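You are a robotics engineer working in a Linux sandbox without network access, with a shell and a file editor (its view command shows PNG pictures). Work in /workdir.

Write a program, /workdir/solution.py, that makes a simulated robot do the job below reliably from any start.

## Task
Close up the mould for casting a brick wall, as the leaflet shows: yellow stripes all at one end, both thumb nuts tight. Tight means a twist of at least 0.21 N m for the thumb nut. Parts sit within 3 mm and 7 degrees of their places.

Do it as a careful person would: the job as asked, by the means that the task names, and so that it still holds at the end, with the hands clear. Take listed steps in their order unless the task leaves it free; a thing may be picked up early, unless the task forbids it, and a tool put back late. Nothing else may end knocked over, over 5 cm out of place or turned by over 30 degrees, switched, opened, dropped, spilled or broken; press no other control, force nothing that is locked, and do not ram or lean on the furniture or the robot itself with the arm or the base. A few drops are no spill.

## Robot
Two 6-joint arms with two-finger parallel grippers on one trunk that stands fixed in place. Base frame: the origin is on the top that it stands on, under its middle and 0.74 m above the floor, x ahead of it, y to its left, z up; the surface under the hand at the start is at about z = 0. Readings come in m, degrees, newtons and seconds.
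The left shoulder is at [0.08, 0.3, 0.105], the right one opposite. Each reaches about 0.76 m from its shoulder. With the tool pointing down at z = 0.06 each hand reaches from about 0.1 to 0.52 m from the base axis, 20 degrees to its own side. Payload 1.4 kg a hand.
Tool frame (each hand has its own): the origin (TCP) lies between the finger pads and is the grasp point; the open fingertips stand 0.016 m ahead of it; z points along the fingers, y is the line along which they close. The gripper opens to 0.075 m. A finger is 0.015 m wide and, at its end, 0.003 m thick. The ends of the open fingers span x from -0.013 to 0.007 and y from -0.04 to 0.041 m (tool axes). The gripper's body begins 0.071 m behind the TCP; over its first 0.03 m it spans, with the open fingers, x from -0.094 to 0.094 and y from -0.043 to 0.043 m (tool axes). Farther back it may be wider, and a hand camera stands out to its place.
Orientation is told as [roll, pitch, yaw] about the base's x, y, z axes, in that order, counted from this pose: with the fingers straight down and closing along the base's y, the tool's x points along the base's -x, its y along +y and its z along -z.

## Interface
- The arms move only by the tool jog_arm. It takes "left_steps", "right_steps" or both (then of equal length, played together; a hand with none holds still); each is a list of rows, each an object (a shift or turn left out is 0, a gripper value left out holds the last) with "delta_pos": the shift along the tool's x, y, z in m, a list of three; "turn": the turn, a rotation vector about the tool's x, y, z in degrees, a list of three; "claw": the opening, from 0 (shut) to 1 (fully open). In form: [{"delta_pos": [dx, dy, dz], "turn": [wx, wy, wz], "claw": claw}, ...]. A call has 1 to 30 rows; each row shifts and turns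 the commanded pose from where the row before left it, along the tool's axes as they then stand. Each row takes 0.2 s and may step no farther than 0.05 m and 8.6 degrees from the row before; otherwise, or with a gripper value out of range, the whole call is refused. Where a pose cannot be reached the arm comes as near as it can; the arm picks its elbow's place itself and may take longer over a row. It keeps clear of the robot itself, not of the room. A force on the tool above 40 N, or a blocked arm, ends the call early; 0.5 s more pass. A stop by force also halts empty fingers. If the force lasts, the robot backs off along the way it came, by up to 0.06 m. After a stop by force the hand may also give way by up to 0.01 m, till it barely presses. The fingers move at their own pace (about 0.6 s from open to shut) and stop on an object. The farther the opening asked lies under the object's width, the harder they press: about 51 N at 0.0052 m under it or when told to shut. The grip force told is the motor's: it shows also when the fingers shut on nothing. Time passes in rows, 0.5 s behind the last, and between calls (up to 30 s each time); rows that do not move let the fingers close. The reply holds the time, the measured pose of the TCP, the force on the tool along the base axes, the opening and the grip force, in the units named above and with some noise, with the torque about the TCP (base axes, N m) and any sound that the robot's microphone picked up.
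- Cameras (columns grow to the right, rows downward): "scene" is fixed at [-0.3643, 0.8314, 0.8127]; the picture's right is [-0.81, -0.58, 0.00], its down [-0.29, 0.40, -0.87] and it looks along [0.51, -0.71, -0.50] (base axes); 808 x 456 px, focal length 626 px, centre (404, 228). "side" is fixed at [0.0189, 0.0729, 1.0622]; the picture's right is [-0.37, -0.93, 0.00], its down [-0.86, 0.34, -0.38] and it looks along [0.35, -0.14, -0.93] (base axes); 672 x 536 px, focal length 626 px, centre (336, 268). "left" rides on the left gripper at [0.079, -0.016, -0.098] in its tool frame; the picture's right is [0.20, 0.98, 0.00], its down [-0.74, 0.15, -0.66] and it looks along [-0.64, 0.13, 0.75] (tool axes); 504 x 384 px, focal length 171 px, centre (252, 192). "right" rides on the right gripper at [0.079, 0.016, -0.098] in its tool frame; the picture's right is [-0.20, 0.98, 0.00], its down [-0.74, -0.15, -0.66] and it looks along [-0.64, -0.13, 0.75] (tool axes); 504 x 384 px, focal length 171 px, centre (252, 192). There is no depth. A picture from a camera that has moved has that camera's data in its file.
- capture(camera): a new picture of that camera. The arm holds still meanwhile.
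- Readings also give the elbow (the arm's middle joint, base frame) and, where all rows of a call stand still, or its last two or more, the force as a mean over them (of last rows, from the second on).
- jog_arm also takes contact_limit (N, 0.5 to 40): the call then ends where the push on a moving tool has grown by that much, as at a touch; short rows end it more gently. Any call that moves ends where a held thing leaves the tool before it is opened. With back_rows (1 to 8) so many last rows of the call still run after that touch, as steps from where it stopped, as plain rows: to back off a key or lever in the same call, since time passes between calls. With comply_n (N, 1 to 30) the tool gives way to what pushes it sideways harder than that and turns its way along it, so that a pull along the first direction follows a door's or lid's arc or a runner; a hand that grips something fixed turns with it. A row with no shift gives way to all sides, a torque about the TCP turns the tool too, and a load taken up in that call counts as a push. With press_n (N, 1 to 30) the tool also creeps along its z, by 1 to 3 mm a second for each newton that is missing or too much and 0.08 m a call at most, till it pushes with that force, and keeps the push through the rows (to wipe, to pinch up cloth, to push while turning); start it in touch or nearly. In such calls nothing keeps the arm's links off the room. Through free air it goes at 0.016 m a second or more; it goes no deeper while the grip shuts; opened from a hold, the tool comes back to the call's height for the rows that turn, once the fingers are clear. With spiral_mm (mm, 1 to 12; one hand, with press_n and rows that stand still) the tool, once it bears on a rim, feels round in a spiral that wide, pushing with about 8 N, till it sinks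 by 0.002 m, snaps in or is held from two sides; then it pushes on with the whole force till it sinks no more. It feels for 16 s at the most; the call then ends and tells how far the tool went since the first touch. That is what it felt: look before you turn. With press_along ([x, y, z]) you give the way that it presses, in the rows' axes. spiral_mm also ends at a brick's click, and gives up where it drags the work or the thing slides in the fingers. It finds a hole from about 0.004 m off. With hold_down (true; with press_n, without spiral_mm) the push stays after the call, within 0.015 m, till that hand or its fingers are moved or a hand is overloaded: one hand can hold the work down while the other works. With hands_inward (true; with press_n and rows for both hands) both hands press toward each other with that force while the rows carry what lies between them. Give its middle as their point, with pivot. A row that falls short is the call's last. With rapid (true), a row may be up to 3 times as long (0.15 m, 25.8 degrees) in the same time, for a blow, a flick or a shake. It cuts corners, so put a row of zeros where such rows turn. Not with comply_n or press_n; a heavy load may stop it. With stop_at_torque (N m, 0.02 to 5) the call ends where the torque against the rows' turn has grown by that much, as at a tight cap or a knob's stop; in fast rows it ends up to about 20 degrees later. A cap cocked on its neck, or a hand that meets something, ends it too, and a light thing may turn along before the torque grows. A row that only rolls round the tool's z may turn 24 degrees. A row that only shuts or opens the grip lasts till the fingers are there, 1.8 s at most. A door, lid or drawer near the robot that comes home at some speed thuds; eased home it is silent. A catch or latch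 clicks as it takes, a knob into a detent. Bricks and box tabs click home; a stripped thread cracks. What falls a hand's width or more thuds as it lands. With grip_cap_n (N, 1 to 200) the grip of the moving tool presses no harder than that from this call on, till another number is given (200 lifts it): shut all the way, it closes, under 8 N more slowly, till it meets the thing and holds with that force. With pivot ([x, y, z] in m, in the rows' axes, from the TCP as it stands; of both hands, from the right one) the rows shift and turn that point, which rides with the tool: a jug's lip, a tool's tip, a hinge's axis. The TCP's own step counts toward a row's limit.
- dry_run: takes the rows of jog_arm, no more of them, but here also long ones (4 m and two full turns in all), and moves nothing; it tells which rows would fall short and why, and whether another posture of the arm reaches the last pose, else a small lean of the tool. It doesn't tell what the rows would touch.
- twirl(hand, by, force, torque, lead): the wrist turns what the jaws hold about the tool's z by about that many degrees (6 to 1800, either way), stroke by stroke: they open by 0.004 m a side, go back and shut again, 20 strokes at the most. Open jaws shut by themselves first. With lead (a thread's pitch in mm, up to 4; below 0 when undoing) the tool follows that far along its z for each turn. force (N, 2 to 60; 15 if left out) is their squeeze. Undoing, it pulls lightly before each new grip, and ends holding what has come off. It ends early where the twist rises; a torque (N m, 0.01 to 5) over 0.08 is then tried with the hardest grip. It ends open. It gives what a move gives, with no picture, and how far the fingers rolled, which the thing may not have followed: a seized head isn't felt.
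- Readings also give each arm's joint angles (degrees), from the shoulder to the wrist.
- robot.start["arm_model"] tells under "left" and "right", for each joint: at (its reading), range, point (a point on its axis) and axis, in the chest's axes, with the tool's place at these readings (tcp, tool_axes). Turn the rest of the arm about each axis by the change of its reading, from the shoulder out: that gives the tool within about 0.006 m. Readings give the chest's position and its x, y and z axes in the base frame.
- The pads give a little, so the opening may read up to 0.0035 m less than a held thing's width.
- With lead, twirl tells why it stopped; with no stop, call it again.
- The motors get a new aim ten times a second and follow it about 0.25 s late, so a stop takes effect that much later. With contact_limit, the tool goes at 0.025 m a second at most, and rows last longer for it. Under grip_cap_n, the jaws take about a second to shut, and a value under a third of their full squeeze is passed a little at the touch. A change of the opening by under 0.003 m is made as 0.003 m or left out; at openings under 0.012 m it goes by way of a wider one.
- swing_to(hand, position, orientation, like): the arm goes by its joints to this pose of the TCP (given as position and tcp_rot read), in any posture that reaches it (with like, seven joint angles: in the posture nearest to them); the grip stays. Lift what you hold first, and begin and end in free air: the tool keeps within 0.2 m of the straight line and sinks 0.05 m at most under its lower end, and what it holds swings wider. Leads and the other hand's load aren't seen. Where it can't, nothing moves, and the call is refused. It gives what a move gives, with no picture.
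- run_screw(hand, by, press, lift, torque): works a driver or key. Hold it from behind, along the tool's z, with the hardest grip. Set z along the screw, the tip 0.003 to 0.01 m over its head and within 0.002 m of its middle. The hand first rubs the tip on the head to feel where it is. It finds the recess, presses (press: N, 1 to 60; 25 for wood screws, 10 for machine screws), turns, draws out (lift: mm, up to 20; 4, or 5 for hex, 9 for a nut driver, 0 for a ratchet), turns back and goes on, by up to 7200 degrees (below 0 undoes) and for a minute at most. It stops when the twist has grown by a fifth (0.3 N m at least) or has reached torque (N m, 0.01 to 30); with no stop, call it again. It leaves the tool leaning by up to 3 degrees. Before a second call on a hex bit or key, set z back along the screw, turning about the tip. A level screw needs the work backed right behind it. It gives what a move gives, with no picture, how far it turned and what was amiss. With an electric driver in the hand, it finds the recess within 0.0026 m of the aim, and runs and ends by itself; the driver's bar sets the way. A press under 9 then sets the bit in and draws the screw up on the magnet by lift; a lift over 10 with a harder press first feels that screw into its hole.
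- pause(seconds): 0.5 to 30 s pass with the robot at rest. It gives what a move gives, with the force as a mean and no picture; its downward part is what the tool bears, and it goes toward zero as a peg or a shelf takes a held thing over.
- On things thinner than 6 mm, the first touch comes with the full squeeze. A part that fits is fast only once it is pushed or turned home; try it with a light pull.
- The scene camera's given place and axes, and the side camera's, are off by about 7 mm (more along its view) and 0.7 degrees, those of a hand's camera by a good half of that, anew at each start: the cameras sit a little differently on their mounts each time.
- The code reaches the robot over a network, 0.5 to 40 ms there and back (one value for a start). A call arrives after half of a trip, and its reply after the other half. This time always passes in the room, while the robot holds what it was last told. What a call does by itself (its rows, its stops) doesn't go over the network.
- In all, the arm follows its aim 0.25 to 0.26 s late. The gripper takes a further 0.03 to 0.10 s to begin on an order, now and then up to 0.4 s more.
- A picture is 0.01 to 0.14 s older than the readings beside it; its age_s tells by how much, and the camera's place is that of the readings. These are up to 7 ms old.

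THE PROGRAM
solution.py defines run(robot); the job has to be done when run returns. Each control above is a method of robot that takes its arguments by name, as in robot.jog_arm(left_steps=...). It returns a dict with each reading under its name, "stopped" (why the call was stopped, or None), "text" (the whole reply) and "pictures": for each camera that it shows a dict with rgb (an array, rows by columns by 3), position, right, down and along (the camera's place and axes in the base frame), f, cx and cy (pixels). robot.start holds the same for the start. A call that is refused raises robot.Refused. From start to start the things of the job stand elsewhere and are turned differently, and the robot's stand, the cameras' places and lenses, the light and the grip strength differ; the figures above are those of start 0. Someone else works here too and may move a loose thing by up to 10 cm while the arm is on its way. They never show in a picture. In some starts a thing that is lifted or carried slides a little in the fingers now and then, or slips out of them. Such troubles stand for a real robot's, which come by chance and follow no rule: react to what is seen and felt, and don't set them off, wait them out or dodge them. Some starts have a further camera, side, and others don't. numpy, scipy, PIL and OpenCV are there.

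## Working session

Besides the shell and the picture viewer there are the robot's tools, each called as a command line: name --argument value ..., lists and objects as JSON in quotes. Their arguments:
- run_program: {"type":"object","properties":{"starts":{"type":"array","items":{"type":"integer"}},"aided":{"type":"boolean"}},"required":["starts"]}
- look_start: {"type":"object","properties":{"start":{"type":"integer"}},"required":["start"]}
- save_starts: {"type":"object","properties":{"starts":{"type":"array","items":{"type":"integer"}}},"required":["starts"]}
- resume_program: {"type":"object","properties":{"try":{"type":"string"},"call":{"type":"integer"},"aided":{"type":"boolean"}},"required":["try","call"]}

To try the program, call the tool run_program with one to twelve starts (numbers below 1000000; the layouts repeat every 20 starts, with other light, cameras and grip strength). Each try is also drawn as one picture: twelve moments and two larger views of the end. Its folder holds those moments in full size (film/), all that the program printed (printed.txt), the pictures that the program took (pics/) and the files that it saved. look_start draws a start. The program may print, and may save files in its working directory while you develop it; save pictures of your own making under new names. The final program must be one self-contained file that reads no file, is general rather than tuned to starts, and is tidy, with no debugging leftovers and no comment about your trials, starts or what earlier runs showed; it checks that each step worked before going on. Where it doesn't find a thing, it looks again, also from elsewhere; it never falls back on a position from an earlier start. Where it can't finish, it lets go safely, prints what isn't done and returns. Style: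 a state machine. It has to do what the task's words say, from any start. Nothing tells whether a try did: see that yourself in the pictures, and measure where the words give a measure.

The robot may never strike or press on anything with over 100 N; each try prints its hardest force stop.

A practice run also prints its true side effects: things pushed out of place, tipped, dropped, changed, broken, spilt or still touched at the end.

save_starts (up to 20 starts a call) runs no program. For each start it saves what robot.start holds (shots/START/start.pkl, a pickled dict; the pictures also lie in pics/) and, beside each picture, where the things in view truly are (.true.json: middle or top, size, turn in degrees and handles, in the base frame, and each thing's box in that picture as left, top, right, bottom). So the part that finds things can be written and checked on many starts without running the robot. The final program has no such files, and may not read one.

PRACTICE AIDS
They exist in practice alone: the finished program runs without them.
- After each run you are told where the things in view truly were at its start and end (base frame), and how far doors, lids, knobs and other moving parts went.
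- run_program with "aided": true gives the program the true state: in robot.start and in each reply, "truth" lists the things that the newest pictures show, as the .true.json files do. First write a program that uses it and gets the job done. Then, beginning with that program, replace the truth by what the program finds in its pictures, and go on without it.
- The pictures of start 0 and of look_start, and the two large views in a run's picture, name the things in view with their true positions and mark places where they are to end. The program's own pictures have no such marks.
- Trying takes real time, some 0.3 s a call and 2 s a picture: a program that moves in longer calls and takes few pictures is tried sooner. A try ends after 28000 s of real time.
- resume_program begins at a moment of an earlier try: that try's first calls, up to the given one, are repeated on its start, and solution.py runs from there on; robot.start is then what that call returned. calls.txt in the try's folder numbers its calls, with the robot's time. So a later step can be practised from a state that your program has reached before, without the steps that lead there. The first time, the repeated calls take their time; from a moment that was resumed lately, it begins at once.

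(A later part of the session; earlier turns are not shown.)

```bash
cd /workdir; cat src/h_workplace.py; sed -n 140,215p runs/033_start179/calls.txt | cut -c1-200
```

```text
from g_grasps import *


# ---------------------------------------------------------------------------
# The workplace: both arms, what is known to lie where, and looking round.
# ---------------------------------------------------------------------------

# Close to the shoulder, where nothing stands in the way: heading, lean, roll and side lean in degrees.
FIRST_LOOKS = ((0, 25, 0, 0), (-8, 30, 35, 0), (10, 15, -25, 10), (25, 30, -45, 0), (35, 20, 10, -10), (15, 38, 0, 0))
SEARCH_ORDER = (LOWER, UPPER, PLATE, RACK, BASE, CUP, DOOR, VENT, NUT, RISER, COLLAR, WINDOW)


def table_spots(span, gap):
    x, y = (spaced(low, high, gap) for low, high in span.T)
    return np.stack(np.broadcast_arrays(x[:, None], y, 0), -1).reshape(-1, 3)


def span_round(spot, reach):
    return np.clip(spot[:2] + np.array([[-reach], [reach]]), *WORK_SPAN)


def sure_merit(kind):
    return 1.05 if kind.large and kind is not RACK else 0.8


class Workplace:
    def __init__(self, robot):
        self.left, self.right = self.arms = Arm(robot, "left"), Arm(robot, "right")
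        self.home = self.right.reading
        self.random = np.random.default_rng(0)
        self.things = []
        self.views = []
        self.mould_lost = False

    @property
    def stand(self):
        """The place of the robot's base, from where the right hand truly was at the start."""
        arm = self.right
        hand = arm.frames(arm.true_joints(joints_for(arm.side, self.home), arm.errors))[-1]
        return shift(*(hand - self.home)[:2, 3])

    def other(self, arm):
        return self.left if arm is self.right else self.right

    def of_kind(self, kind):
        return [thing for thing in self.things if thing.kind is kind]

    def missing(self):
        return [kind for kind in SEARCH_ORDER if kind in KINDS and len(self.of_kind(kind)) < kind.count]

    def besides(self, *things):
        return [thing for thing in self.things if thing not in things]

    def obstacles(self, arm, ignore=(), other_joints=None):
        other = self.other(arm)
        joints = other.joints if other_joints is None else other_joints
        doubt = 0.005 if other.calibrated else 0.03
        balls = other.beads(joints, other.width)[2 * len(FINGER_BEADS):]
        tip = other.frames(joints)[-1][:3, 3]
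        found = [column(x, y, z - r - doubt, z + r + doubt, r + doubt) for x, y, z, r in [*balls[::2], [*tip, 0.05]]]
        found += [obstacle for thing in self.besides(*ignore) for obstacle in obstacles_of(thing)]
        if not self.of_kind(LEAFLET):
            found.append(ANY_LEAFLET)
        if self.mould_lost or not self.of_kind(BASE):
            found.append(ANY_PART)
        return ROOM + robot_stand(self.stand, 0.074, 0.012) + found

    def travel(self, arm, goal):
        """Move the arm to these joint angles by a free way; False if there is none."""
        way = free_way(arm, goal, self.obstacles(arm), self.random)
        if way is not None:
            arm.follow(way)
        return way is not None

    def look(self, arm):
        view, other = arm.look(), self.other(arm)
        view.add_robot(np.vstack([moved_beads(arm.frames(arm.joints)[1], UPPER_ARM_BEADS), moved_beads(self.stand, STAND_BEADS),
                                  other.beads(other.joints, other.width)[2 * len(FINGER_BEADS):]]))
        if not arm.calibrated:
            self.views.append(view)
        return view

    def near_shoulder(self, arm, heading, out, height, *angles):
        spot = arm.shoulder * [1, 1, 0] + [out * np.cos(heading), out * np.sin(heading), height]
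        return arm.joints_at(hand_poses(arm, spot, *angles))

    def rest_joints(self, arm):
        return self.near_shoulder(arm, (15 if arm is self.left else 0) * DEG, 0.18, 0.165, 10 * DEG)

    def rest(self, arm):
        goal = self.rest_joints(arm)
        if norm(arm.joints - goal) > 6 * DEG and not any(self.travel(arm, goal) for _ in range(3)):
            raise Trouble(f"the {arm.side} arm found no free way back")

    def find_mat(self):
        """Draw both hands in, then find where the robot stands by the mat."""
        arm = self.right
        for each in self.arms:
            each.follow([each.joints, self.rest_joints(each)])
            each.set_fingers(0.015)
        for out in (0.26, 0.29, 0.23):
            for heading, *angles in np.array(FIRST_LOOKS) * DEG:
                arm.follow([arm.joints, self.near_shoulder(arm, heading, out, 0.17, *angles)])
                self.look(arm)
                if arm.sightings:
                    arm.calibrate()
            if len(arm.sightings) >= 4:
                return self.settle(arm)
        raise Trouble("the work mat was not found")

    def settle(self, arm):
        """Calibrate the arm and bring its pictures into line with the grid and the border of the mat."""
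        arm.calibrate()
        views = [view for view in self.views if view.arm is arm]
        for view in views:
            view.pose = arm.camera_at(view.told, arm.errors)
        arm.stand = shift(*arm.errors[:2]) @ shift(*mat_offset(views)) @ arm.stand
        arm.errors[:2] = 0
        arm.sightings = []
        for view in views:
            arm.place(view)
        arm.calibrate()
        arm.mat_colour = np.median([view.mat_colour for view in views if view.mat_colour is not None], 0)
        for view in views:
            view.mat_colour = arm.mat_colour if view.mat_colour is None else view.mat_colour
        if not self.left.sightings:
            self.left.stand = self.stand

    def lookouts(self, arm, spots, keep_out):
        """Free postures, how much room each leaves, and how well each shows each spot."""
        postures, obstacles = high_poses(arm, 5000, self.random), self.obstacles(arm) + keep_out
        room = in_batches(lambda some: arm_clearance(arm, some, arm.beads(some, arm.width, arm.held), obstacles), postures)
        postures, room = postures[room > 0.018], room[room > 0.018]
        return postures, room, np.minimum(in_batches(lambda some: sharpness(arm, some, spots), postures), 1.0) ** 2

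    def survey(self, arm, count, span=WORK_SPAN, height=0.0, keep_out=ANY_PART, earlier=()):
        """Look over a part of the table from the postures that show most of what has been seen least."""
        self.rest(self.other(arm))
        spots, views = table_spots(span, np.ptp(span, axis=0).max() / 28) + UP * height, []
        seen = np.zeros(len(spots))
        for view in earlier:
            seen += view.shows(view.project(spots)[0]) * (view.focal * MM / norm(spots - view.eye)) ** 2 / 2
        postures, room, shown = self.lookouts(arm, spots, [keep_out, ANY_LOOSE_PART])
        bearings = unit((arm.frames(postures)[-1] @ arm.mount)[:, :3, 3] - spots.mean(0))
        novelty = np.ones(len(postures))
        on_mat = ((spots[:, :2] > MAT_SPAN[0]) & (spots[:, :2] < MAT_SPAN[1])).all(1) * (not arm.calibrated)
        for number in range(count):
            gain = (1 - np.exp(-2 * shown)) @ (np.exp(-2 * seen) + on_mat * (0.03 if number > 4 else 0.3))
            gain = gain * novelty / (1 + 0.25 * norm((postures - arm.joints) * JOINT_COST))
            gain *= room > (0.018 if len(arm.sightings) > 3 else 0.035)
            for best in np.argsort(-gain)[:8]:
                if gain[best] > 0 and self.travel(arm, postures[best]):
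                    views.append(self.look(arm))
                    if arm.held:
                        views[-1].paint(views[-1].free, arm.load.corners, margin=6)
                    seen += shown[best]
                    novelty[norm(postures - postures[best]) < 30 * DEG] = 0
                    novelty *= np.minimum(0.1 + norm(bearings - bearings[best]) / (0.8 if count < 5 else 0.2), 1)
                    break
            if arm.sightings and not arm.calibrated:
                arm.calibrate()
        return views

    def close_views(self, thing, count, reach=0.012):
        """Pictures of a thing from several sides."""
        room = column(*thing.middle[:2], 0, thing.middle[2] + 0.025, thing.kind.radius + 0.01)
        for arm in self.arms_for(thing.middle):
            views = self.survey(arm, count, span_round(thing.middle, reach), thing.middle[2], room)
            if len(views) > 1:
                return views
        raise Trouble(f"no camera can get a look at the {thing.kind.name}")

    def calibrate(self, arm, count):
        for more in (count, 4, 4, 4, 4):
            self.survey(arm, more, earlier=self.views)
            if len(arm.sightings) >= 7:
                break
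        if len(arm.sightings) >= 4:
            arm.calibrated = True
            self.settle(arm)

    def arms_for(self, spot):
        """The arms that can be trusted, the handier for the spot first."""
        return sorted((arm for arm in self.arms if arm.calibrated),
                      key=lambda arm: norm(arm.shoulder - spot) + 0.1 * (arm is self.left))

    def identify(self, kind, views):
        """Add the things of this kind, as they were laid out; doubtful ones get a closer look first."""
        for thing, worth in find(views, kind, self.things, 2 + 2 * kind.count, WORK_SPAN, kind.rest)[:3]:
            if len(self.of_kind(kind)) < kind.count and worth > 0.45:
                if worth > sure_merit(kind) or self.confirm(thing, False):
                    self.things.append(thing)

    def recover(self, kind, views, span, ruled_out):
        """Add missing things of this kind, however they have come to lie; ruled_out collects false leads."""
        leads = [thing for thing, worth in find(views, kind, self.things, 7, span)
                 if worth > 0.3 and all(norm(thing.middle - lead.middle) > 0.015 for lead in ruled_out if lead.kind is kind)]
        for thing in leads[:3]:
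            if kind in self.missing():
                ruled_out.append(Thing(kind, thing.pose))
                if self.confirm(thing):
                    self.things.append(thing)

    def confirm(self, thing, may_be_askew=True):
        """Look at a thing closely and correct its pose; true if it is there."""
        kind, others = thing.kind, self.things
        views = self.close_views(thing, 3 + may_be_askew, 0.05 if kind.large else 0.012)
        before = Thing(kind, thing.pose)  # dbg
        best, _ = search(views, kind, [thing.pose, *poses_near(kind, thing.foot, yaw_of(thing.pose))], others, 0.006)
        found, _ = slide_to_edges(views, best, others)
        level = found, merit(evidence(views, best, others))[0]  # dbg
        if may_be_askew and found < 0.85:
            tumbled, share = tumble(views, best, others, self.random)
            if share > found + 0.08:
                best, found = tumbled, share
        thing.pose, thing.askew, worth = best.pose, best.askew, merit(evidence(views, best, others))[0]
        keep(views, "confirm", before, others, thing)  # dbg
        print("  confirm", views[0].path[-7:-4], kind.name, thing.middle * 1000, "%.2f %.2f -> %.2f %.2f" % (*level, found, worth), thing.askew, round(tilt_of(thing.pose) / DEG), truth(self, thing))  # dbg
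        return found > 0.45 + 0.1 * thing.askew and worth > (0.35 if kind is WINDOW else 0.75 * sure_merit(kind))

    def review(self, views, things):
        """Follow small shifts of the things, and return those that are plainly not where they were."""
        gone = []
        for thing in things:
            others, trial = self.besides(thing), Thing(thing.kind, thing.pose)
            close = [view for view in nearest_views(views, thing.middle, others, 3) if norm(view.eye - thing.middle) < 0.3]
            found, expected = slide_to_edges(close, trial, others)
            if found > 0.75 and len(close) > 1:
                thing.pose = trial.pose
            elif expected > 25 and found < (0.6 if thing.kind.large else 0.3):
                print("  gone", thing.kind.name, round(found, 2), round(expected), truth(self, thing))  # dbg
                gone.append(thing)
        return gone
140 109.7 s capture
141 109.8 s capture
142 111.8 s jog_arm
143 111.8 s capture
144 111.8 s capture
145 111.8 s capture
146 111.9 s capture
147 114.8 s jog_arm
148 114.8 s capture
149 114.8 s capture
150 114.8 s capture
151 114.9 s capture
152 117.1 s jog_arm
153 117.1 s capture
154 117.1 s capture
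155 117.1 s capture
156 117.2 s capture
157 118.6 s jog_arm
158 118.6 s capture
159 118.6 s capture
160 118.6 s capture
161 118.6 s capture
162 119.7 s jog_arm
163 119.7 s capture
164 119.7 s capture
165 119.7 s capture
166 119.7 s capture
167 121.4 s jog_arm
168 121.4 s capture
169 121.4 s capture
170 121.4 s capture
171 121.5 s capture
172 122.4 s jog_arm
173 122.4 s capture
174 122.5 s capture
175 122.5 s capture
176 122.5 s capture
177 123.5 s jog_arm
178 123.5 s capture
179 123.5 s capture
180 123.5 s capture
181 123.5 s capture
182 124.5 s jog_arm
183 124.6 s capture
184 124.6 s capture
185 124.6 s capture
186 124.6 s capture
187 126.3 s jog_arm
188 126.3 s capture
189 126.3 s capture
190 126.3 s capture
191 126.4 s capture
192 127.3 s jog_arm
193 127.4 s capture
194 127.4 s capture
195 127.4 s capture
196 127.4 s capture
197 128.5 s jog_arm
198 128.5 s capture
199 128.5 s capture
200 128.5 s capture
201 128.5 s capture
202 129.7 s jog_arm
203 129.7 s capture
204 129.7 s capture
205 129.7 s capture
206 129.7 s capture
207 160.4 s jog_arm
208 165.8 s jog_arm
209 165.8 s capture
210 165.8 s capture
211 165.9 s capture
212 165.9 s capture
213 170.9 s jog_arm
214 174.6 s jog_arm
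215 174.6 s capture
```

```bash
cd /workdir; cat src/d_arm.py src/e_planning.py
```

```text
from c_views import *


# ---------------------------------------------------------------------------
# One arm: moving it, and learning from its pictures where it truly is.
# ---------------------------------------------------------------------------

class Trouble(Exception):
    """A step went wrong; the state machine decides what to try next."""


class Dropped(Trouble):
    """The load has left the fingers."""


# What is learnt about an arm, and how large each error is likely to be.
FOOT, FOOT_TILT, ZEROS, SAG, CAMERA = slice(0, 3), slice(3, 5), slice(5, 11), slice(11, 15), slice(15, 21)
ERROR_SIZES = np.r_[0.03, 0.03, 0.004, np.array([0.4, 1.2, 1, 0.7, 0.7, 2.5, 2, 2.5, 0.05, 0.05, 0.2, 0.2]) * DEG,
                    0.004, 0.003, 0.005, [0.4 * DEG] * 3]
USUAL_SAG = np.array([0.04, 0.0, 0.4, 1.15]) * DEG
USUAL_GRAIN = 1.0
CAMERA_DOUBT = np.r_[[0.7 * MM] * 3, [0.2 * DEG] * 3]


def gravity_torques(side, joints):
    """What the arm's own weight puts on its second to fifth joint."""
    frames = link_frames(side, joints)
    at = [frame[..., :3, 3] for frame in frames]
    ahead = frames[-1][..., :3, 2]
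    weights = [(12.8, (at[1] + at[2]) / 2), (9.8, (at[2] + at[3]) / 2), (4.4, at[4]),
               (3.9, at[4] + 0.02 * ahead), (5.9, at[4] + 0.09 * ahead)]
    return np.stack([sum(weight * (np.cross(UP, centre - at[joint]) * frames[joint][..., :3, axis]).sum(-1)
                         for weight, centre in weights[joint - 1:])
                     for joint, axis in ((1, 1), (2, 1), (3, 1), (4, 0))], -1)


def eased(count):
    """Shares of a way, for rows that start and end gently."""
    ramp = np.minimum(np.minimum(np.arange(1, count + 1), np.arange(count, 0, -1)) - 0.4, 2.0)
    return np.cumsum(ramp) / ramp.sum()


class Arm:
    def __init__(self, robot, side):
        self.robot, self.side, self.reply = robot, side, robot.start
        self.aim = self.reading
        self.claw = min(self.width / FULL_OPENING, 1.0)
        self.lens = robot.start["pictures"][side]
        self.told_mount = inverse(self.reading) @ camera_pose(self.lens)
        self.stand = np.eye(4)
        self.errors = np.zeros(len(ERROR_SIZES))
        self.sightings = []
        self.calibrated = False
        self.mat_colour = None
        self.shots = 0
        self.correction = np.eye(4)
        self.held = None

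    @property
    def reading(self):
        return read_pose(self.reply, self.side)

    @property
    def width(self):
        return self.reply[self.side + "_grip_width"]

    @property
    def force(self):
        return np.array(self.reply.get(self.side + "_mean force", self.reply[self.side + "_force"]))

    @property
    def torque(self):
        return np.array(self.reply[self.side + "_wrist_torque"])

    @property
    def joints(self):
        return self.true_joints(joints_for(self.side, self.reading), self.errors)

    @property
    def pose(self):
        return self.correction @ self.frames(self.joints)[-1]

    @property
    def load(self):
        """The held thing in the world."""
        return Thing(self.held.kind, self.pose @ self.held.pose)

    @property
    def mount(self):
        return self.told_mount @ motion(self.errors[CAMERA])

    @property
    def shoulder(self):
        return carry(self.root(self.errors), [SHOULDER[self.side]])[0]

    def root(self, errors):
        return self.stand @ about(SHOULDER[self.side] * [1, 1, 0], motion(np.r_[errors[FOOT], errors[FOOT_TILT], 0]))

    def true_joints(self, joints, errors):
        joints = joints + errors[ZEROS]
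        joints[..., 1:5] += (USUAL_SAG + errors[SAG]) * gravity_torques(self.side, joints)
        return joints

    def told_joints(self, joints):
        return 2 * joints - self.true_joints(joints - self.errors[ZEROS], self.errors) - self.errors[ZEROS]

    def frames(self, joints):
        root = self.root(self.errors)
        return [root @ frame for frame in link_frames(self.side, joints)]

    def joints_at(self, pose):
        return joints_for(self.side, inverse(self.root(self.errors)) @ pose)

    def room(self, joints):
        return joint_room(joints - self.errors[ZEROS])

    def told_pose(self, pose):
        joints = self.joints_at(inverse(self.correction) @ pose)
        if self.room(joints).min() < -1 * DEG:
            raise Trouble(f"the {self.side} arm cannot reach that far")
        return tool_pose(self.side, self.told_joints(joints))

    def beads(self, joints, opening, load=None):
        """Balls that fill the arm, and the load (a thing in the tool's frame) if there is one."""
        frames, hand = self.frames(joints), hand_beads(self.side, opening)
        if load:
            hand = np.vstack([hand, moved_beads(load.pose, part_beads(load.kind))])
        return np.concatenate([moved_beads(frames[-1], hand)]
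                              + [moved_beads(frames[link], balls) for link, balls in LINK_BEADS.items()], -2)

    def play(self, poses, opening=None, pressing=False, **options):
        """Send told poses as rows. Unless pressing, the next rows start from where the tool came to rest."""
        if opening is not None:
            self.claw = float(np.clip(opening / FULL_OPENING, 0, 1))
        for first in range(0, len(poses), 30):
            chain = np.array([self.aim, *poses[first:first + 30]])
            rows = [{"delta_pos": step[:3].tolist(), "turn": (step[3:] / DEG).tolist(), "claw": self.claw}
                    for step in step_of(inverse(chain[:-1]) @ chain[1:])]
            self.reply = self.robot.jog_arm(**{self.side + "_steps": rows}, **options)
            self.aim = chain[-1] if pressing and not self.reply["stopped"] else self.reading
            if self.held and self.width < self.held.width - 4 * MM:
                raise Dropped(f"the {self.held.kind.name} slipped out of the {self.side} hand")
            if self.reply["stopped"]:
                break
        return self.reply["stopped"]

    def follow(self, way):
        """Move through true joint angles, slowing down at each."""
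        self.correction = np.eye(4)
        calls = [[]]
        for start, end in zip(way, way[1:]):
            told = self.told_joints(np.linspace(start, end, 200))
            poses = tool_pose(self.side, told)
            steps = step_of(inverse(poses[:-1]) @ poses[1:])
            rows = np.r_[0, np.cumsum(np.maximum(norm(steps[:, :3]) / 0.035, norm(steps[:, 3:]) / (7.5 * DEG)))]
            legs = int(rows[-1] // 27) + 1
            for leg in range(legs):
                marks = (leg + eased(int(np.ceil(rows[-1] / legs)) + 2)) * rows[-1] / legs
                if len(calls[-1]) + len(marks) > 30:
                    calls.append([])
                calls[-1] += list(tool_pose(self.side, np.stack([np.interp(marks, rows, angle) for angle in told.T], -1)))
        for poses in calls:
            if self.play(poses, pressing=poses is not calls[-1]):
                raise Trouble(f"the {self.side} arm was stopped on its way: {self.reply['stopped']}")

    def slide(self, pose, stride=0.012, **options):
        """Move in a straight line to a true pose."""
        end = self.told_pose(pose)
        step = step_of(inverse(self.aim) @ end)
        count = int(max(norm(step[:3]) / stride, norm(step[3:]) / (5 * DEG))) + 2
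        return self.play(between(self.aim, end, eased(count)), **options)

    def set_fingers(self, opening, **options):
        return self.play([self.aim] * 3, opening, **options)

    def photograph(self):
        """A picture; from a grainy camera the mean of several."""
        shots = [self.robot.capture(camera=self.side)["pictures"][self.side] for _ in range(self.shots or 2)]
        frames = np.float32([shot["rgb"] for shot in shots])
        if not self.shots:
            grain = cv2.GaussianBlur((frames[0] - frames[1] * frames[0].mean() / frames[1].mean()).mean(-1), (0, 0), 1).std()
            self.shots = int(np.clip(np.round((grain / USUAL_GRAIN) ** 2), 1, 4))
            print("grain", self.side, grain, self.shots)  # dbg
        return dict(shots[-1], rgb=frames.mean(0))

    def look(self):
        picture = self.photograph()
        told = joints_for(self.side, camera_pose(picture) @ inverse(self.told_mount))
        view = View(picture, self.camera_at(told, self.errors))
        view.add_hand(self.mount, self.width, 2 if self.calibrated else 8)
        view.arm, view.told, view.mat_colour = self, told, self.mat_colour
        self.place(view)
        if self.calibrated:
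            self.correction = view.pose @ inverse(self.camera_at(told, self.errors))
        return view

    def place(self, view):
        """Work out where the picture was taken, and remember it where the grid leaves no doubt."""
        view.pose = self.camera_at(view.told, self.errors)
        if len(view.lines[0]) < 40:
            return
        if self.calibrated:
            fixed = fit_to_grid(view, CAMERA_DOUBT, GRID_SPAN, (2, 1.5, 1, 0.7, 0.5, 0.4))
        else:
            square_up(view)
            fixed = fit_to_grid(view, 40 * CAMERA_DOUBT, ANY_SPAN, (3, 2, 1, 0.7, 0.5, 0.4, 0.4))
        if fixed and not self.held and len(self.sightings) < 40:
            self.sightings.append((view.told, view.pose))

    def camera_at(self, told, errors):
        tool = tool_pose(self.side, self.true_joints(told, errors))
        return self.root(errors) @ tool @ self.told_mount @ motion(errors[CAMERA])

    def calibrate(self):
        """Fit the arm's errors to the camera poses that the grid gave; return each pose's misfit."""
        told, seen = map(np.array, zip(*self.sightings))

        def misfit(errors):
            model = self.camera_at(told, errors)
            gap = (model - seen)[:, :3, 3]
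            gap[:, :2] = wrap(gap[:, :2], GRID)
            return np.c_[gap, step_of(model @ inverse(seen))[:, 3:]] / CAMERA_DOUBT

        for scale in (100, 30, 10, 5, 3, 3):
            error = misfit(self.errors)
            slope = np.stack([(misfit(self.errors + probe) - error).ravel() * 1e4
                              for probe in np.diag(ERROR_SIZES) * 1e-4], -1)
            weighted = slope.T * np.repeat(1 / (1 + np.mean(error ** 2, 1) / scale ** 2) ** 2, 6)
            step = np.linalg.solve(weighted @ slope + np.eye(len(self.errors)),
                                   -weighted @ error.ravel() - self.errors / ERROR_SIZES)
            self.errors = self.errors + step * ERROR_SIZES
        return np.sqrt(np.mean(misfit(self.errors) ** 2, 1))
from d_arm import *


# ---------------------------------------------------------------------------
# Finding free ways and places to look from.
# ---------------------------------------------------------------------------

WAY_MARGIN, WAY_HEIGHT = 0.016, 0.042
LINK_COUNT = sum(len(balls) for balls in LINK_BEADS.values())
JOINT_COST = np.array([1.0, 1.0, 1.0, 0.5, 0.5, 0.25])


def clearance(balls, obstacles, limit=0.04, floor=0.0):
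    """For each set of balls its least distance to the obstacles and to the table, up to the limit."""
    sets = balls.reshape(-1, *balls.shape[-2:])
    least = np.minimum((sets[..., 2] - sets[..., 3]).min(1) - floor, limit)
    for first in range(0, sets.shape[1], 32):
        centres, radii = sets[:, first:first + 32, :3], sets[:, first:first + 32, 3]
        middle = centres.mean(1)
        reach = (norm(centres - middle[:, None]) + radii).max(1)
        for obstacle in obstacles:
            near = np.flatnonzero(obstacle.distance(middle) - reach < least)
            if len(near):
                least[near] = np.minimum(least[near], (obstacle.distance(centres[near]) - radii[near]).min(1))
    return least.reshape(balls.shape[:-2])


def arm_clearance(arm, joints, balls, obstacles, limit=0.04):
    """The clearance of balls on the arm from the obstacles, and of the hand from the robot's own body."""
    true, told = arm.frames(joints), link_frames(arm.side, arm.told_joints(joints))
    hand = moved_beads(inverse(true[-1]), balls[..., :-LINK_COUNT, :])
    own = [clearance(moved_beads(inverse(frames[1]) @ frames[-1], hand), UPPER_ARM_SHAPE, limit, -1) for frames in (true, told)]
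    own.append(clearance(moved_beads(told[-1], hand), GUARDED_STAND, limit, -1))
    return np.min([*own, clearance(balls, obstacles, limit)], 0)


def hand_poses(arm, spots, lean=0.0, roll=0.0, side_lean=0.0):
    """Tool poses at the spots, leaning outward and sideways from straight down and rolled from the arm's heading."""
    heading = np.arctan2(*(spots - arm.shoulder)[..., 1::-1].T)
    return (flat(spots[..., 0], spots[..., 1], heading, spots[..., 2]) @ turn(1, -lean) @ turn(0, side_lean)
            @ POINT_DOWN @ turn(2, roll))


def high_poses(arm, count, random):
    """Joint angles that put the hand somewhere over the table."""
    heading, out = random.uniform(-2.2, 2.2, count), random.uniform(0.12, 0.55, count)
    spots = np.c_[arm.shoulder[:2] + out[:, None] * np.c_[np.cos(heading), np.sin(heading)],
                  random.uniform(0.06, 0.24, count)]
    angles = random.uniform([-20, -115, -22], [50, 115, 22], (count, 3)) * DEG
    joints = arm.joints_at(hand_poses(arm, spots, *angles.T))
    return joints[arm.room(joints) > 4 * DEG]


def shortest_chain(nodes, passable):
    """A short chain of nodes from the first to the second whose links are all passable, or None.

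    Links are tried as they are needed; one that fails makes those that pass near the same place dearer.
    """
    points = nodes * JOINT_COST
    links = points - points[:, None]
    lengths = norm(links)
    costs, passed = lengths + 0.1 * lengths ** 2 + 0.1, set()
    for _ in range(150):
        totals, before = dijkstra(costs, indices=1, return_predecessors=True)
        if np.isinf(totals[0]):
            break
        chain = [0]
        while chain[-1] != 1:
            chain.append(before[chain[-1]])
        for a, b in zip(chain, chain[1:]):
            way = spaced(nodes[a], nodes[b], 2 * DEG)
            blocked = [] if (a, b) in passed else way[~passable(way)]
            if len(blocked):
                to_block = (blocked[len(blocked) // 2] * JOINT_COST - points)[:, None]
                share = np.clip((links * to_block).sum(-1) / (lengths ** 2 + 1e-9), 0, 1)
                costs += 0.1 * soft_weight(norm(to_block - share[..., None] * links), 0.25)
                costs[a, b] = costs[b, a] = np.inf
                break
            passed.add((a, b))
        else:
            return nodes[chain]
    return None


def free_way(arm, goal, obstacles, random):
    """Joint angles to pass through on a free way to the goal, or None. Only near its ends may it be tight or low."""
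    ends = np.array([arm.joints, goal])
    end_tools, end_balls = arm.frames(ends)[-1], arm.beads(ends, arm.width, arm.held)
    end_room, end_height = arm_clearance(arm, ends, end_balls, obstacles), clearance(end_balls, [], 1)

    def free(joints):
        from_ends = norm(arm.frames(joints)[-1][:, None, :3, 3] - end_tools[:, :3, 3])
        room = np.minimum((end_room - 0.3 * np.abs(end_room) - MM + 0.08 * from_ends).min(1), WAY_MARGIN)
        height = np.minimum((end_height - 3 * MM + 0.2 * from_ends).min(1), WAY_HEIGHT)
        balls = arm.beads(joints, arm.width, arm.held)
        return (arm_clearance(arm, joints, balls, obstacles, WAY_MARGIN) >= room) & (clearance(balls, [], 1) >= height)

    above = [arm.joints_at(shift(z=height) @ end_tools) for height in (0.02, 0.045, 0.07, 0.1)]
    above += [ends - [0, lift * DEG, 0, 0, 0, 0] for lift in (5, 12, 22)]
    near_ends = np.repeat(ends, 80, 0) + random.normal(0, 1, (160, 6)) * np.array([7, 12, 10, 12, 5, 12]) * DEG
    along = ends[0] + random.random((160, 1)) * (goal - ends[0]) + random.normal([0, -0.3, 0, 0, 0, 0], 0.25, (160, 6))
    drawn_in = random.uniform([0, -52, 100, 55, 85, -60], [0, -35, 135, 86, 95, 60], (20, 6)) * DEG
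    swinging = [drawn_in + end * [1, 0, 0, 0, 0, 0] for end in ends]
    nodes = ends
    for more in (above, [near_ends, along, high_poses(arm, 400, random), *swinging]):
        more = np.vstack(more)
        more = more[arm.room(more) > DEG]
        nodes = np.vstack([nodes, more[in_batches(free, more)]]) if len(more) else nodes
        way = shortest_chain(nodes, free)
        if way is not None:
            return way
    return None


def sharpness(arm, joints, spots):
    """How many pixels a millimetre at each spot would get from each posture; 0 if it is out of view or too near."""
    view = View(arm.lens, arm.mount)
    view.add_hand(arm.mount, arm.width, 10)
    view.free[:12] = view.free[:, :12] = view.free[:, -12:] = 0
    tools = arm.frames(joints)[-1]
    pixels, depth = view.project(carry(inverse(tools), spots))
    to_eye = (tools @ arm.mount)[:, None, :3, 3] - spots
    sharp = view.focal * MM / norm(to_eye) * np.sqrt(np.maximum(unit(to_eye)[..., 2], 0))
    return sharp * view.shows(pixels) * (norm(to_eye) > 0.11)
```

```bash
cd /workdir; cat dev/wrap.py; ls runs/033_start179 runs/033_start179/ck | head -40; cat dev/ck.py
```

```text
import re, pickle, time, traceback, os, sys, io, glob, builtins
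np.set_printoptions(suppress=True,linewidth=200,precision=1,floatmode='fixed',sign='-')
MD=np.array([1000]*3+[1/DEG]*3)
RESUME=None; STOP=None; START=None; SHOW=0
LOG=open('log.txt','w',buffering=1) if os.path.basename(os.getcwd())!='dev' else sys.stdout
def print(*a,**k): builtins.print(*a,file=LOG,**k)
class Spy:
    def __init__(s, robot):
        s.robot=robot; s.start=robot.start; s.Refused=robot.Refused; s.n=0; s.t=0; s.truths=[]
    def __getattr__(s,name):
        f=getattr(s.robot,name)
        def call(**k):
            prev=s.__dict__.get('last'); r=f(**k); s.n+=1
            if name!='capture': s.last=r
            if 'out of reach' in r['text'] and prev:
                sd='left' if 'left_steps' in k else 'right'; P=read_pose(prev,sd); J=[]
                for row in k[sd+'_steps']: P=P@motion(np.r_[row['delta_pos'],np.array(row['turn'])*DEG]); J.append(joints_for(sd,P)/DEG)
                print('   [reach]',s.n,[l for l in r['text'].split('\n') if 'out of reach' in l][0][50:400],np.round(J)[:,3].astype(int),np.round(J)[:,4].astype(int))
            0; s.t=r.get('time_s',s.t)
            if name=='capture':
                p=r['pictures'][k['camera']]; os.makedirs('im',exist_ok=True); p['path']=os.path.abspath(f'im/{s.n}.png')
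                if r.get('truth'): s.truths.append((s.n,[{k:t.get(k) for k in('name','centre','yaw','tilt','foot_top_z')} for t in r['truth'] if t['name'] in NAMES]))
            if r.get('stopped'): print('   [stop]',s.n,name,r['stopped'])
            for l in r['text'].split('\n'):
                if l and not l.startswith(('left_','right_','chest','time_s','stopped','left joints','right joints','the right tool went','the left tool went')) and name!='capture' and l[:12] not in s.__dict__.setdefault('odd',[]):
                    print('   [text]',s.n,l[:150])
                    if not any(w in l.lower() for w in('sound','heard','thud','click','crack')): s.odd.append(l[:12])
            return r
        return call
_vi=View.__init__
def _init(s,p,pose):
    _vi(s,p,pose); s.path=p.get('path')
    if s.path: cv2.imwrite(s.path,np.uint8(np.round(s.rgb)))
View.__init__=_init
def _get(s):
    d={k:v for k,v in s.__dict__.items() if k not in('rgb','logs','lines','gradient','grain','tints')}
    for k in('free','robot'): d[k]=cv2.imencode('.png',d[k])[1]
    return d
def _set(s,d):
    s.__dict__.update(d); s.rgb=cv2.imread(s.path)
    for k in('free','robot'): s.__dict__[k]=cv2.imdecode(d[k],0)
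View.__getstate__=_get; View.__setstate__=_set
ALLK={k.name:k for k in globals().values() if isinstance(k,Kind)}
class Pk(pickle.Pickler):
    def persistent_id(s,o):
        if isinstance(o,Spy): return 'robot'
        if isinstance(o,Kind): return o.name
        if isinstance(o,type) and globals().get(o.__name__) is o and o.__name__[0].isupper() and o is not Rotation: return 'c:'+o.__name__
        if isinstance(o,dict) and 'pictures' in o: return pickle.dumps({k:v for k,v in o.items() if k not in('pictures','truth','text')})
        if isinstance(o,dict) and 'rgb' in o and 'cx' in o: return pickle.dumps(dict(o,rgb=None))
class Up(pickle.Unpickler):
    robot=None
    def persistent_load(s,i):
        if isinstance(i,bytes): i=pickle.loads(i); return dict(i,rgb=np.zeros((384,504,3),np.uint8)) if 'rgb' in i else i
        return s.robot if i=='robot' else globals()[i[2:]] if i[:2]=='c:' else ALLK[i]
def save(o,name):
    with open(name,'wb') as f: Pk(f).dump(o)
def restore(name,robot=None):
    u=Up(open(name,'rb')); u.robot=robot; return u.load()
class Done(BaseException): pass
def checkpoint(job,state):
    os.makedirs('ck',exist_ok=True); n=job.robot.n
    save((job,state.__name__),f'ck/{n}.pkl'); print(f'[{n} {job.robot.t:.0f}s] {state.__name__}')
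    if STOP and STOP(job,state.__name__): raise Done
def note(view,tag,things,*a):
    os.makedirs('nt',exist_ok=True); n=os.path.basename(view.path)[:-4]
    save((view,tag,things),f'nt/{n}.pkl'); print(' ',n,tag,*a)
def keep(views,tag,before,others,thing):
    os.makedirs('kp',exist_ok=True); save((views,tag,before,others,thing),f'kp/{os.path.basename(views[0].path)[:-4]}.pkl')
DROP=None; NUM=int(re.search(r'start(\d+)',os.getcwd())[1]) if re.search(r'start(\d+)',os.getcwd()) else 0; RNG=np.random.default_rng(NUM)
_carry=Job.carry
def carry_(self):
    if DROP and self.seat.tries<2 and DROP(self):
        arm=self.arm; way=free_way(arm,arm.joints_at(self.aim_for(hover_height(self.seat,self.seat_pose(self.seat)))),self.place.obstacles(arm),self.place.random)
        if way is not None:
            u=RNG.random()**2*(len(way)-1); i=int(u); arm.follow([*way[:i+1],way[i]+(u-i)*(way[i+1]-way[i])])
            held,arm.held=arm.held,None; print('INJECT',held.kind.name,round(u/(len(way)-1),2),arm.pose[:3,3]*1000)
            arm.play([arm.aim]*3,arm.width+.012); arm.set_fingers(0); arm.held=held; raise Dropped('injected')
    return _carry(self)
carry_.__name__='carry'; Job.carry=carry_
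NAMES={'mould clamp base':BASE,'lower mould half':LOWER,'upper mould half':UPPER,'plywood clamp plate':PLATE,'window core':WINDOW,'door core':DOOR,'round vent core':VENT,'pressure collar':COLLAR,'thumb nut':NUT,'air riser':RISER,'pouring cup':CUP}
def truth(job,thing):
    place=getattr(job,'place',job); robot=place.right.robot
    if not robot or not robot.truths: return ''
    o=np.round((-place.stand[:3,3]-[.235,.185,0])/.05)*.05*[1,1,0]+[.235,.185,0]
    L=[t for n,T in robot.truths[-1:] for t in T if NAMES.get(t['name']) is thing.kind]
    if not L: return '-'
    t=min(L,key=lambda t:norm(t['centre']-o-thing.middle))
    return f"T{(t['centre']-o-thing.middle)*1000} {t['tilt']}"
def run(robot):
    import warnings; warnings.simplefilter("ignore"); robot=Spy(robot); t0=time.time()
    try:
        if RESUME:
            robot.n=RESUME[1]; job,name=restore(glob.glob(f'/workdir/runs/{RESUME[0]}*/ck/{RESUME[1]}.pkl')[0],robot)
        else: job,name=Job(robot),'calibrate'
        if START: START(job)
        else:
            for _ in range(3):
                try: job.work(getattr(job,name)); break
                except Exception: print(traceback.format_exc()); builtins.print('EXC',traceback.format_exc()[-80:]); name='recover'
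    except Done: pass
    except Exception: print(traceback.format_exc()); builtins.print(traceback.format_exc()[-200:])
    pickle.dump(robot.truths,open('truths.pkl','wb'))
    print('END',robot.n,'calls',robot.t,'s; real',round(time.time()-t0),'MB',__import__('resource').getrusage(0).ru_maxrss//1024,'cpu',round(time.process_time()))
TOPPLE=None
_plan=Job.plan
def plan_(self):
    todo=self.__dict__.setdefault('todo',dict(TOPPLE(self)) if TOPPLE else {})
    for part in sorted(self.loose,key=lambda p:-tilt_of(p.pose)):
        if todo.get(part.kind.name) and part.kind in [s.kind for s in self.next_seats]:
            k=part.kind; todo[k.name]-=1; way=ways_to_lie(k)[1 if part.pose[2,2]>.9 else 2]
            pose=part.pose; part.pose=turn(0,np.pi); P=Planner(self.place,part); part.pose=pose
            taking=P.stances(part.pose); best=None
            for pose in P.free_poses(25):
                mv=P.link(taking,P.stances(flat(*pose[:2,3],RNG.uniform(0,7))@way),31*DEG)
                if best is None or mv.cost<best.cost: best=mv
            if np.isfinite(best.cost):
                best.spot=best.leaving@inverse(best.grasp.pose); best.spot[2,3]-=Thing(k,best.spot).foot[2]
                print('TOPPLE',k.name,round(best.cost),round(tilt_of(best.spot)/DEG)); self.move,self.arm=best,best.arm; self.seat.tries=0
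                return self.approach
    return _plan(self)
plan_.__name__='plan'; Job.plan=plan_
runs/033_start179:
calls.txt
ck
film
film.png
im
kp
log.txt
nt
pics
printed.txt
solution.py
truths.pkl

runs/033_start179/ck:
0.pkl
1013.pkl
1026.pkl
1027.pkl
1034.pkl
1049.pkl
1050.pkl
1056.pkl
1058.pkl
1063.pkl
1064.pkl
1078.pkl
1079.pkl
1084.pkl
1091.pkl
1097.pkl
1099.pkl
1104.pkl
1105.pkl
1114.pkl
1115.pkl
1120.pkl
1127.pkl
1133.pkl
1135.pkl
import sys,glob,re,os,subprocess
_s=''
for f in sorted(glob.glob('/workdir/src/[a-z]_*.py')): _s+=re.sub(r'^from [a-z]_\w+ import \*\n','',open(f).read(),flags=re.M)+'\n'
open('/tmp/all.py','w').write(_s+open('/workdir/dev/wrap.py').read()); os.chdir('/workdir/dev')
exec(compile(open('/tmp/all.py').read(),'/tmp/all.py','exec'))
np.set_printoptions(precision=2)
def R(run): return sorted(glob.glob(f'/workdir/runs/{run}*'))[0]
def job_at(run,n): return restore(f'{R(run)}/ck/{n}.pkl')[0]
def nt(run,n): return restore(f'{R(run)}/nt/{n}.pkl')
def show(name,im): cv2.imwrite(f'/workdir/v/{name}.png',np.ascontiguousarray(im[...,::-1]))
def grid(ims,cols):
    h=max(i.shape[0] for i in ims); w=max(i.shape[1] for i in ims)
    ims=[np.pad(i,((0,h-i.shape[0]),(0,w-i.shape[1]),(0,0))) for i in ims]; ims+=[ims[0]*0]*(-len(ims)%cols)
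    return np.vstack([np.hstack(ims[i:i+cols]) for i in range(0,len(ims),cols)])
def overlay(v,things,size=400,pad=12,others=(),dots=True,label='',box=None):
    if box is None:
        c=v.project(carry(things[0].pose,things[0].kind.corners))[0]; box=np.r_[c.min(0)-pad,c.max(0)+pad]
    x0,y0,x1,y1=np.clip(box,[0,0,4,4],[500,380,504,384]).astype(int); k=size/max(x1-x0,y1-y0,1)
    im=cv2.resize(np.uint8(v.rgb[y0:y1,x0:x1]),None,fx=k,fy=k,interpolation=cv2.INTER_CUBIC)
    for i,t in enumerate(things if dots else []):
        for q in (v.project(seen_edges(v,t,[*things,*others])[0])[0]-[x0,y0]+.5)*k-.5:
            if 0<=q[0]<im.shape[1]-1 and 0<=q[1]<im.shape[0]-1: cv2.circle(im,(int(round(q[0])),int(round(q[1]))),int(k>5),(0,255,255) if i==0 else (255,0,255),-1)
    cv2.putText(im,label,(2,12),0,.45,(255,255,0),1); return im
def notes(run,ns,cols=4,**k): show('a',grid([overlay(v,T,label=f'{n} {tag}',**k) for n in ns for v,tag,T in [nt(run,n)]],cols))
def org(s): return np.r_[np.array({2:(0,-.3),3:(-.05,-.25),5:(0,-.2),6:(0,-.1),7:(-.05,0),9:(0,-.05),13:(-.1,-.1),15:(-.05,-.1),16:(-.1,0),19:(0,-.2)}.get(s%20,(0,0)))+[.235,.185],0]
def scatter(x,y,c,lab='',S=420):
    im=np.full((S,S,3),255,np.uint8); x0,x1,y0,y1=x.min(),x.max(),y.min(),y.max()
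    for a,b,k in zip(x,y,c): cv2.circle(im,(int(15+(a-x0)/(x1-x0)*(S-30)),int(S-15-(b-y0)/(y1-y0)*(S-45))),2,(220,0,0) if k else (0,160,0),-1)
    cv2.putText(im,f'{lab} x {x0:.0f}..{x1:.0f} y {y0:.0f}..{y1:.0f}',(3,14),0,.45,(0,0,0),1); im[-1]=im[:,-1]=0; return im
```

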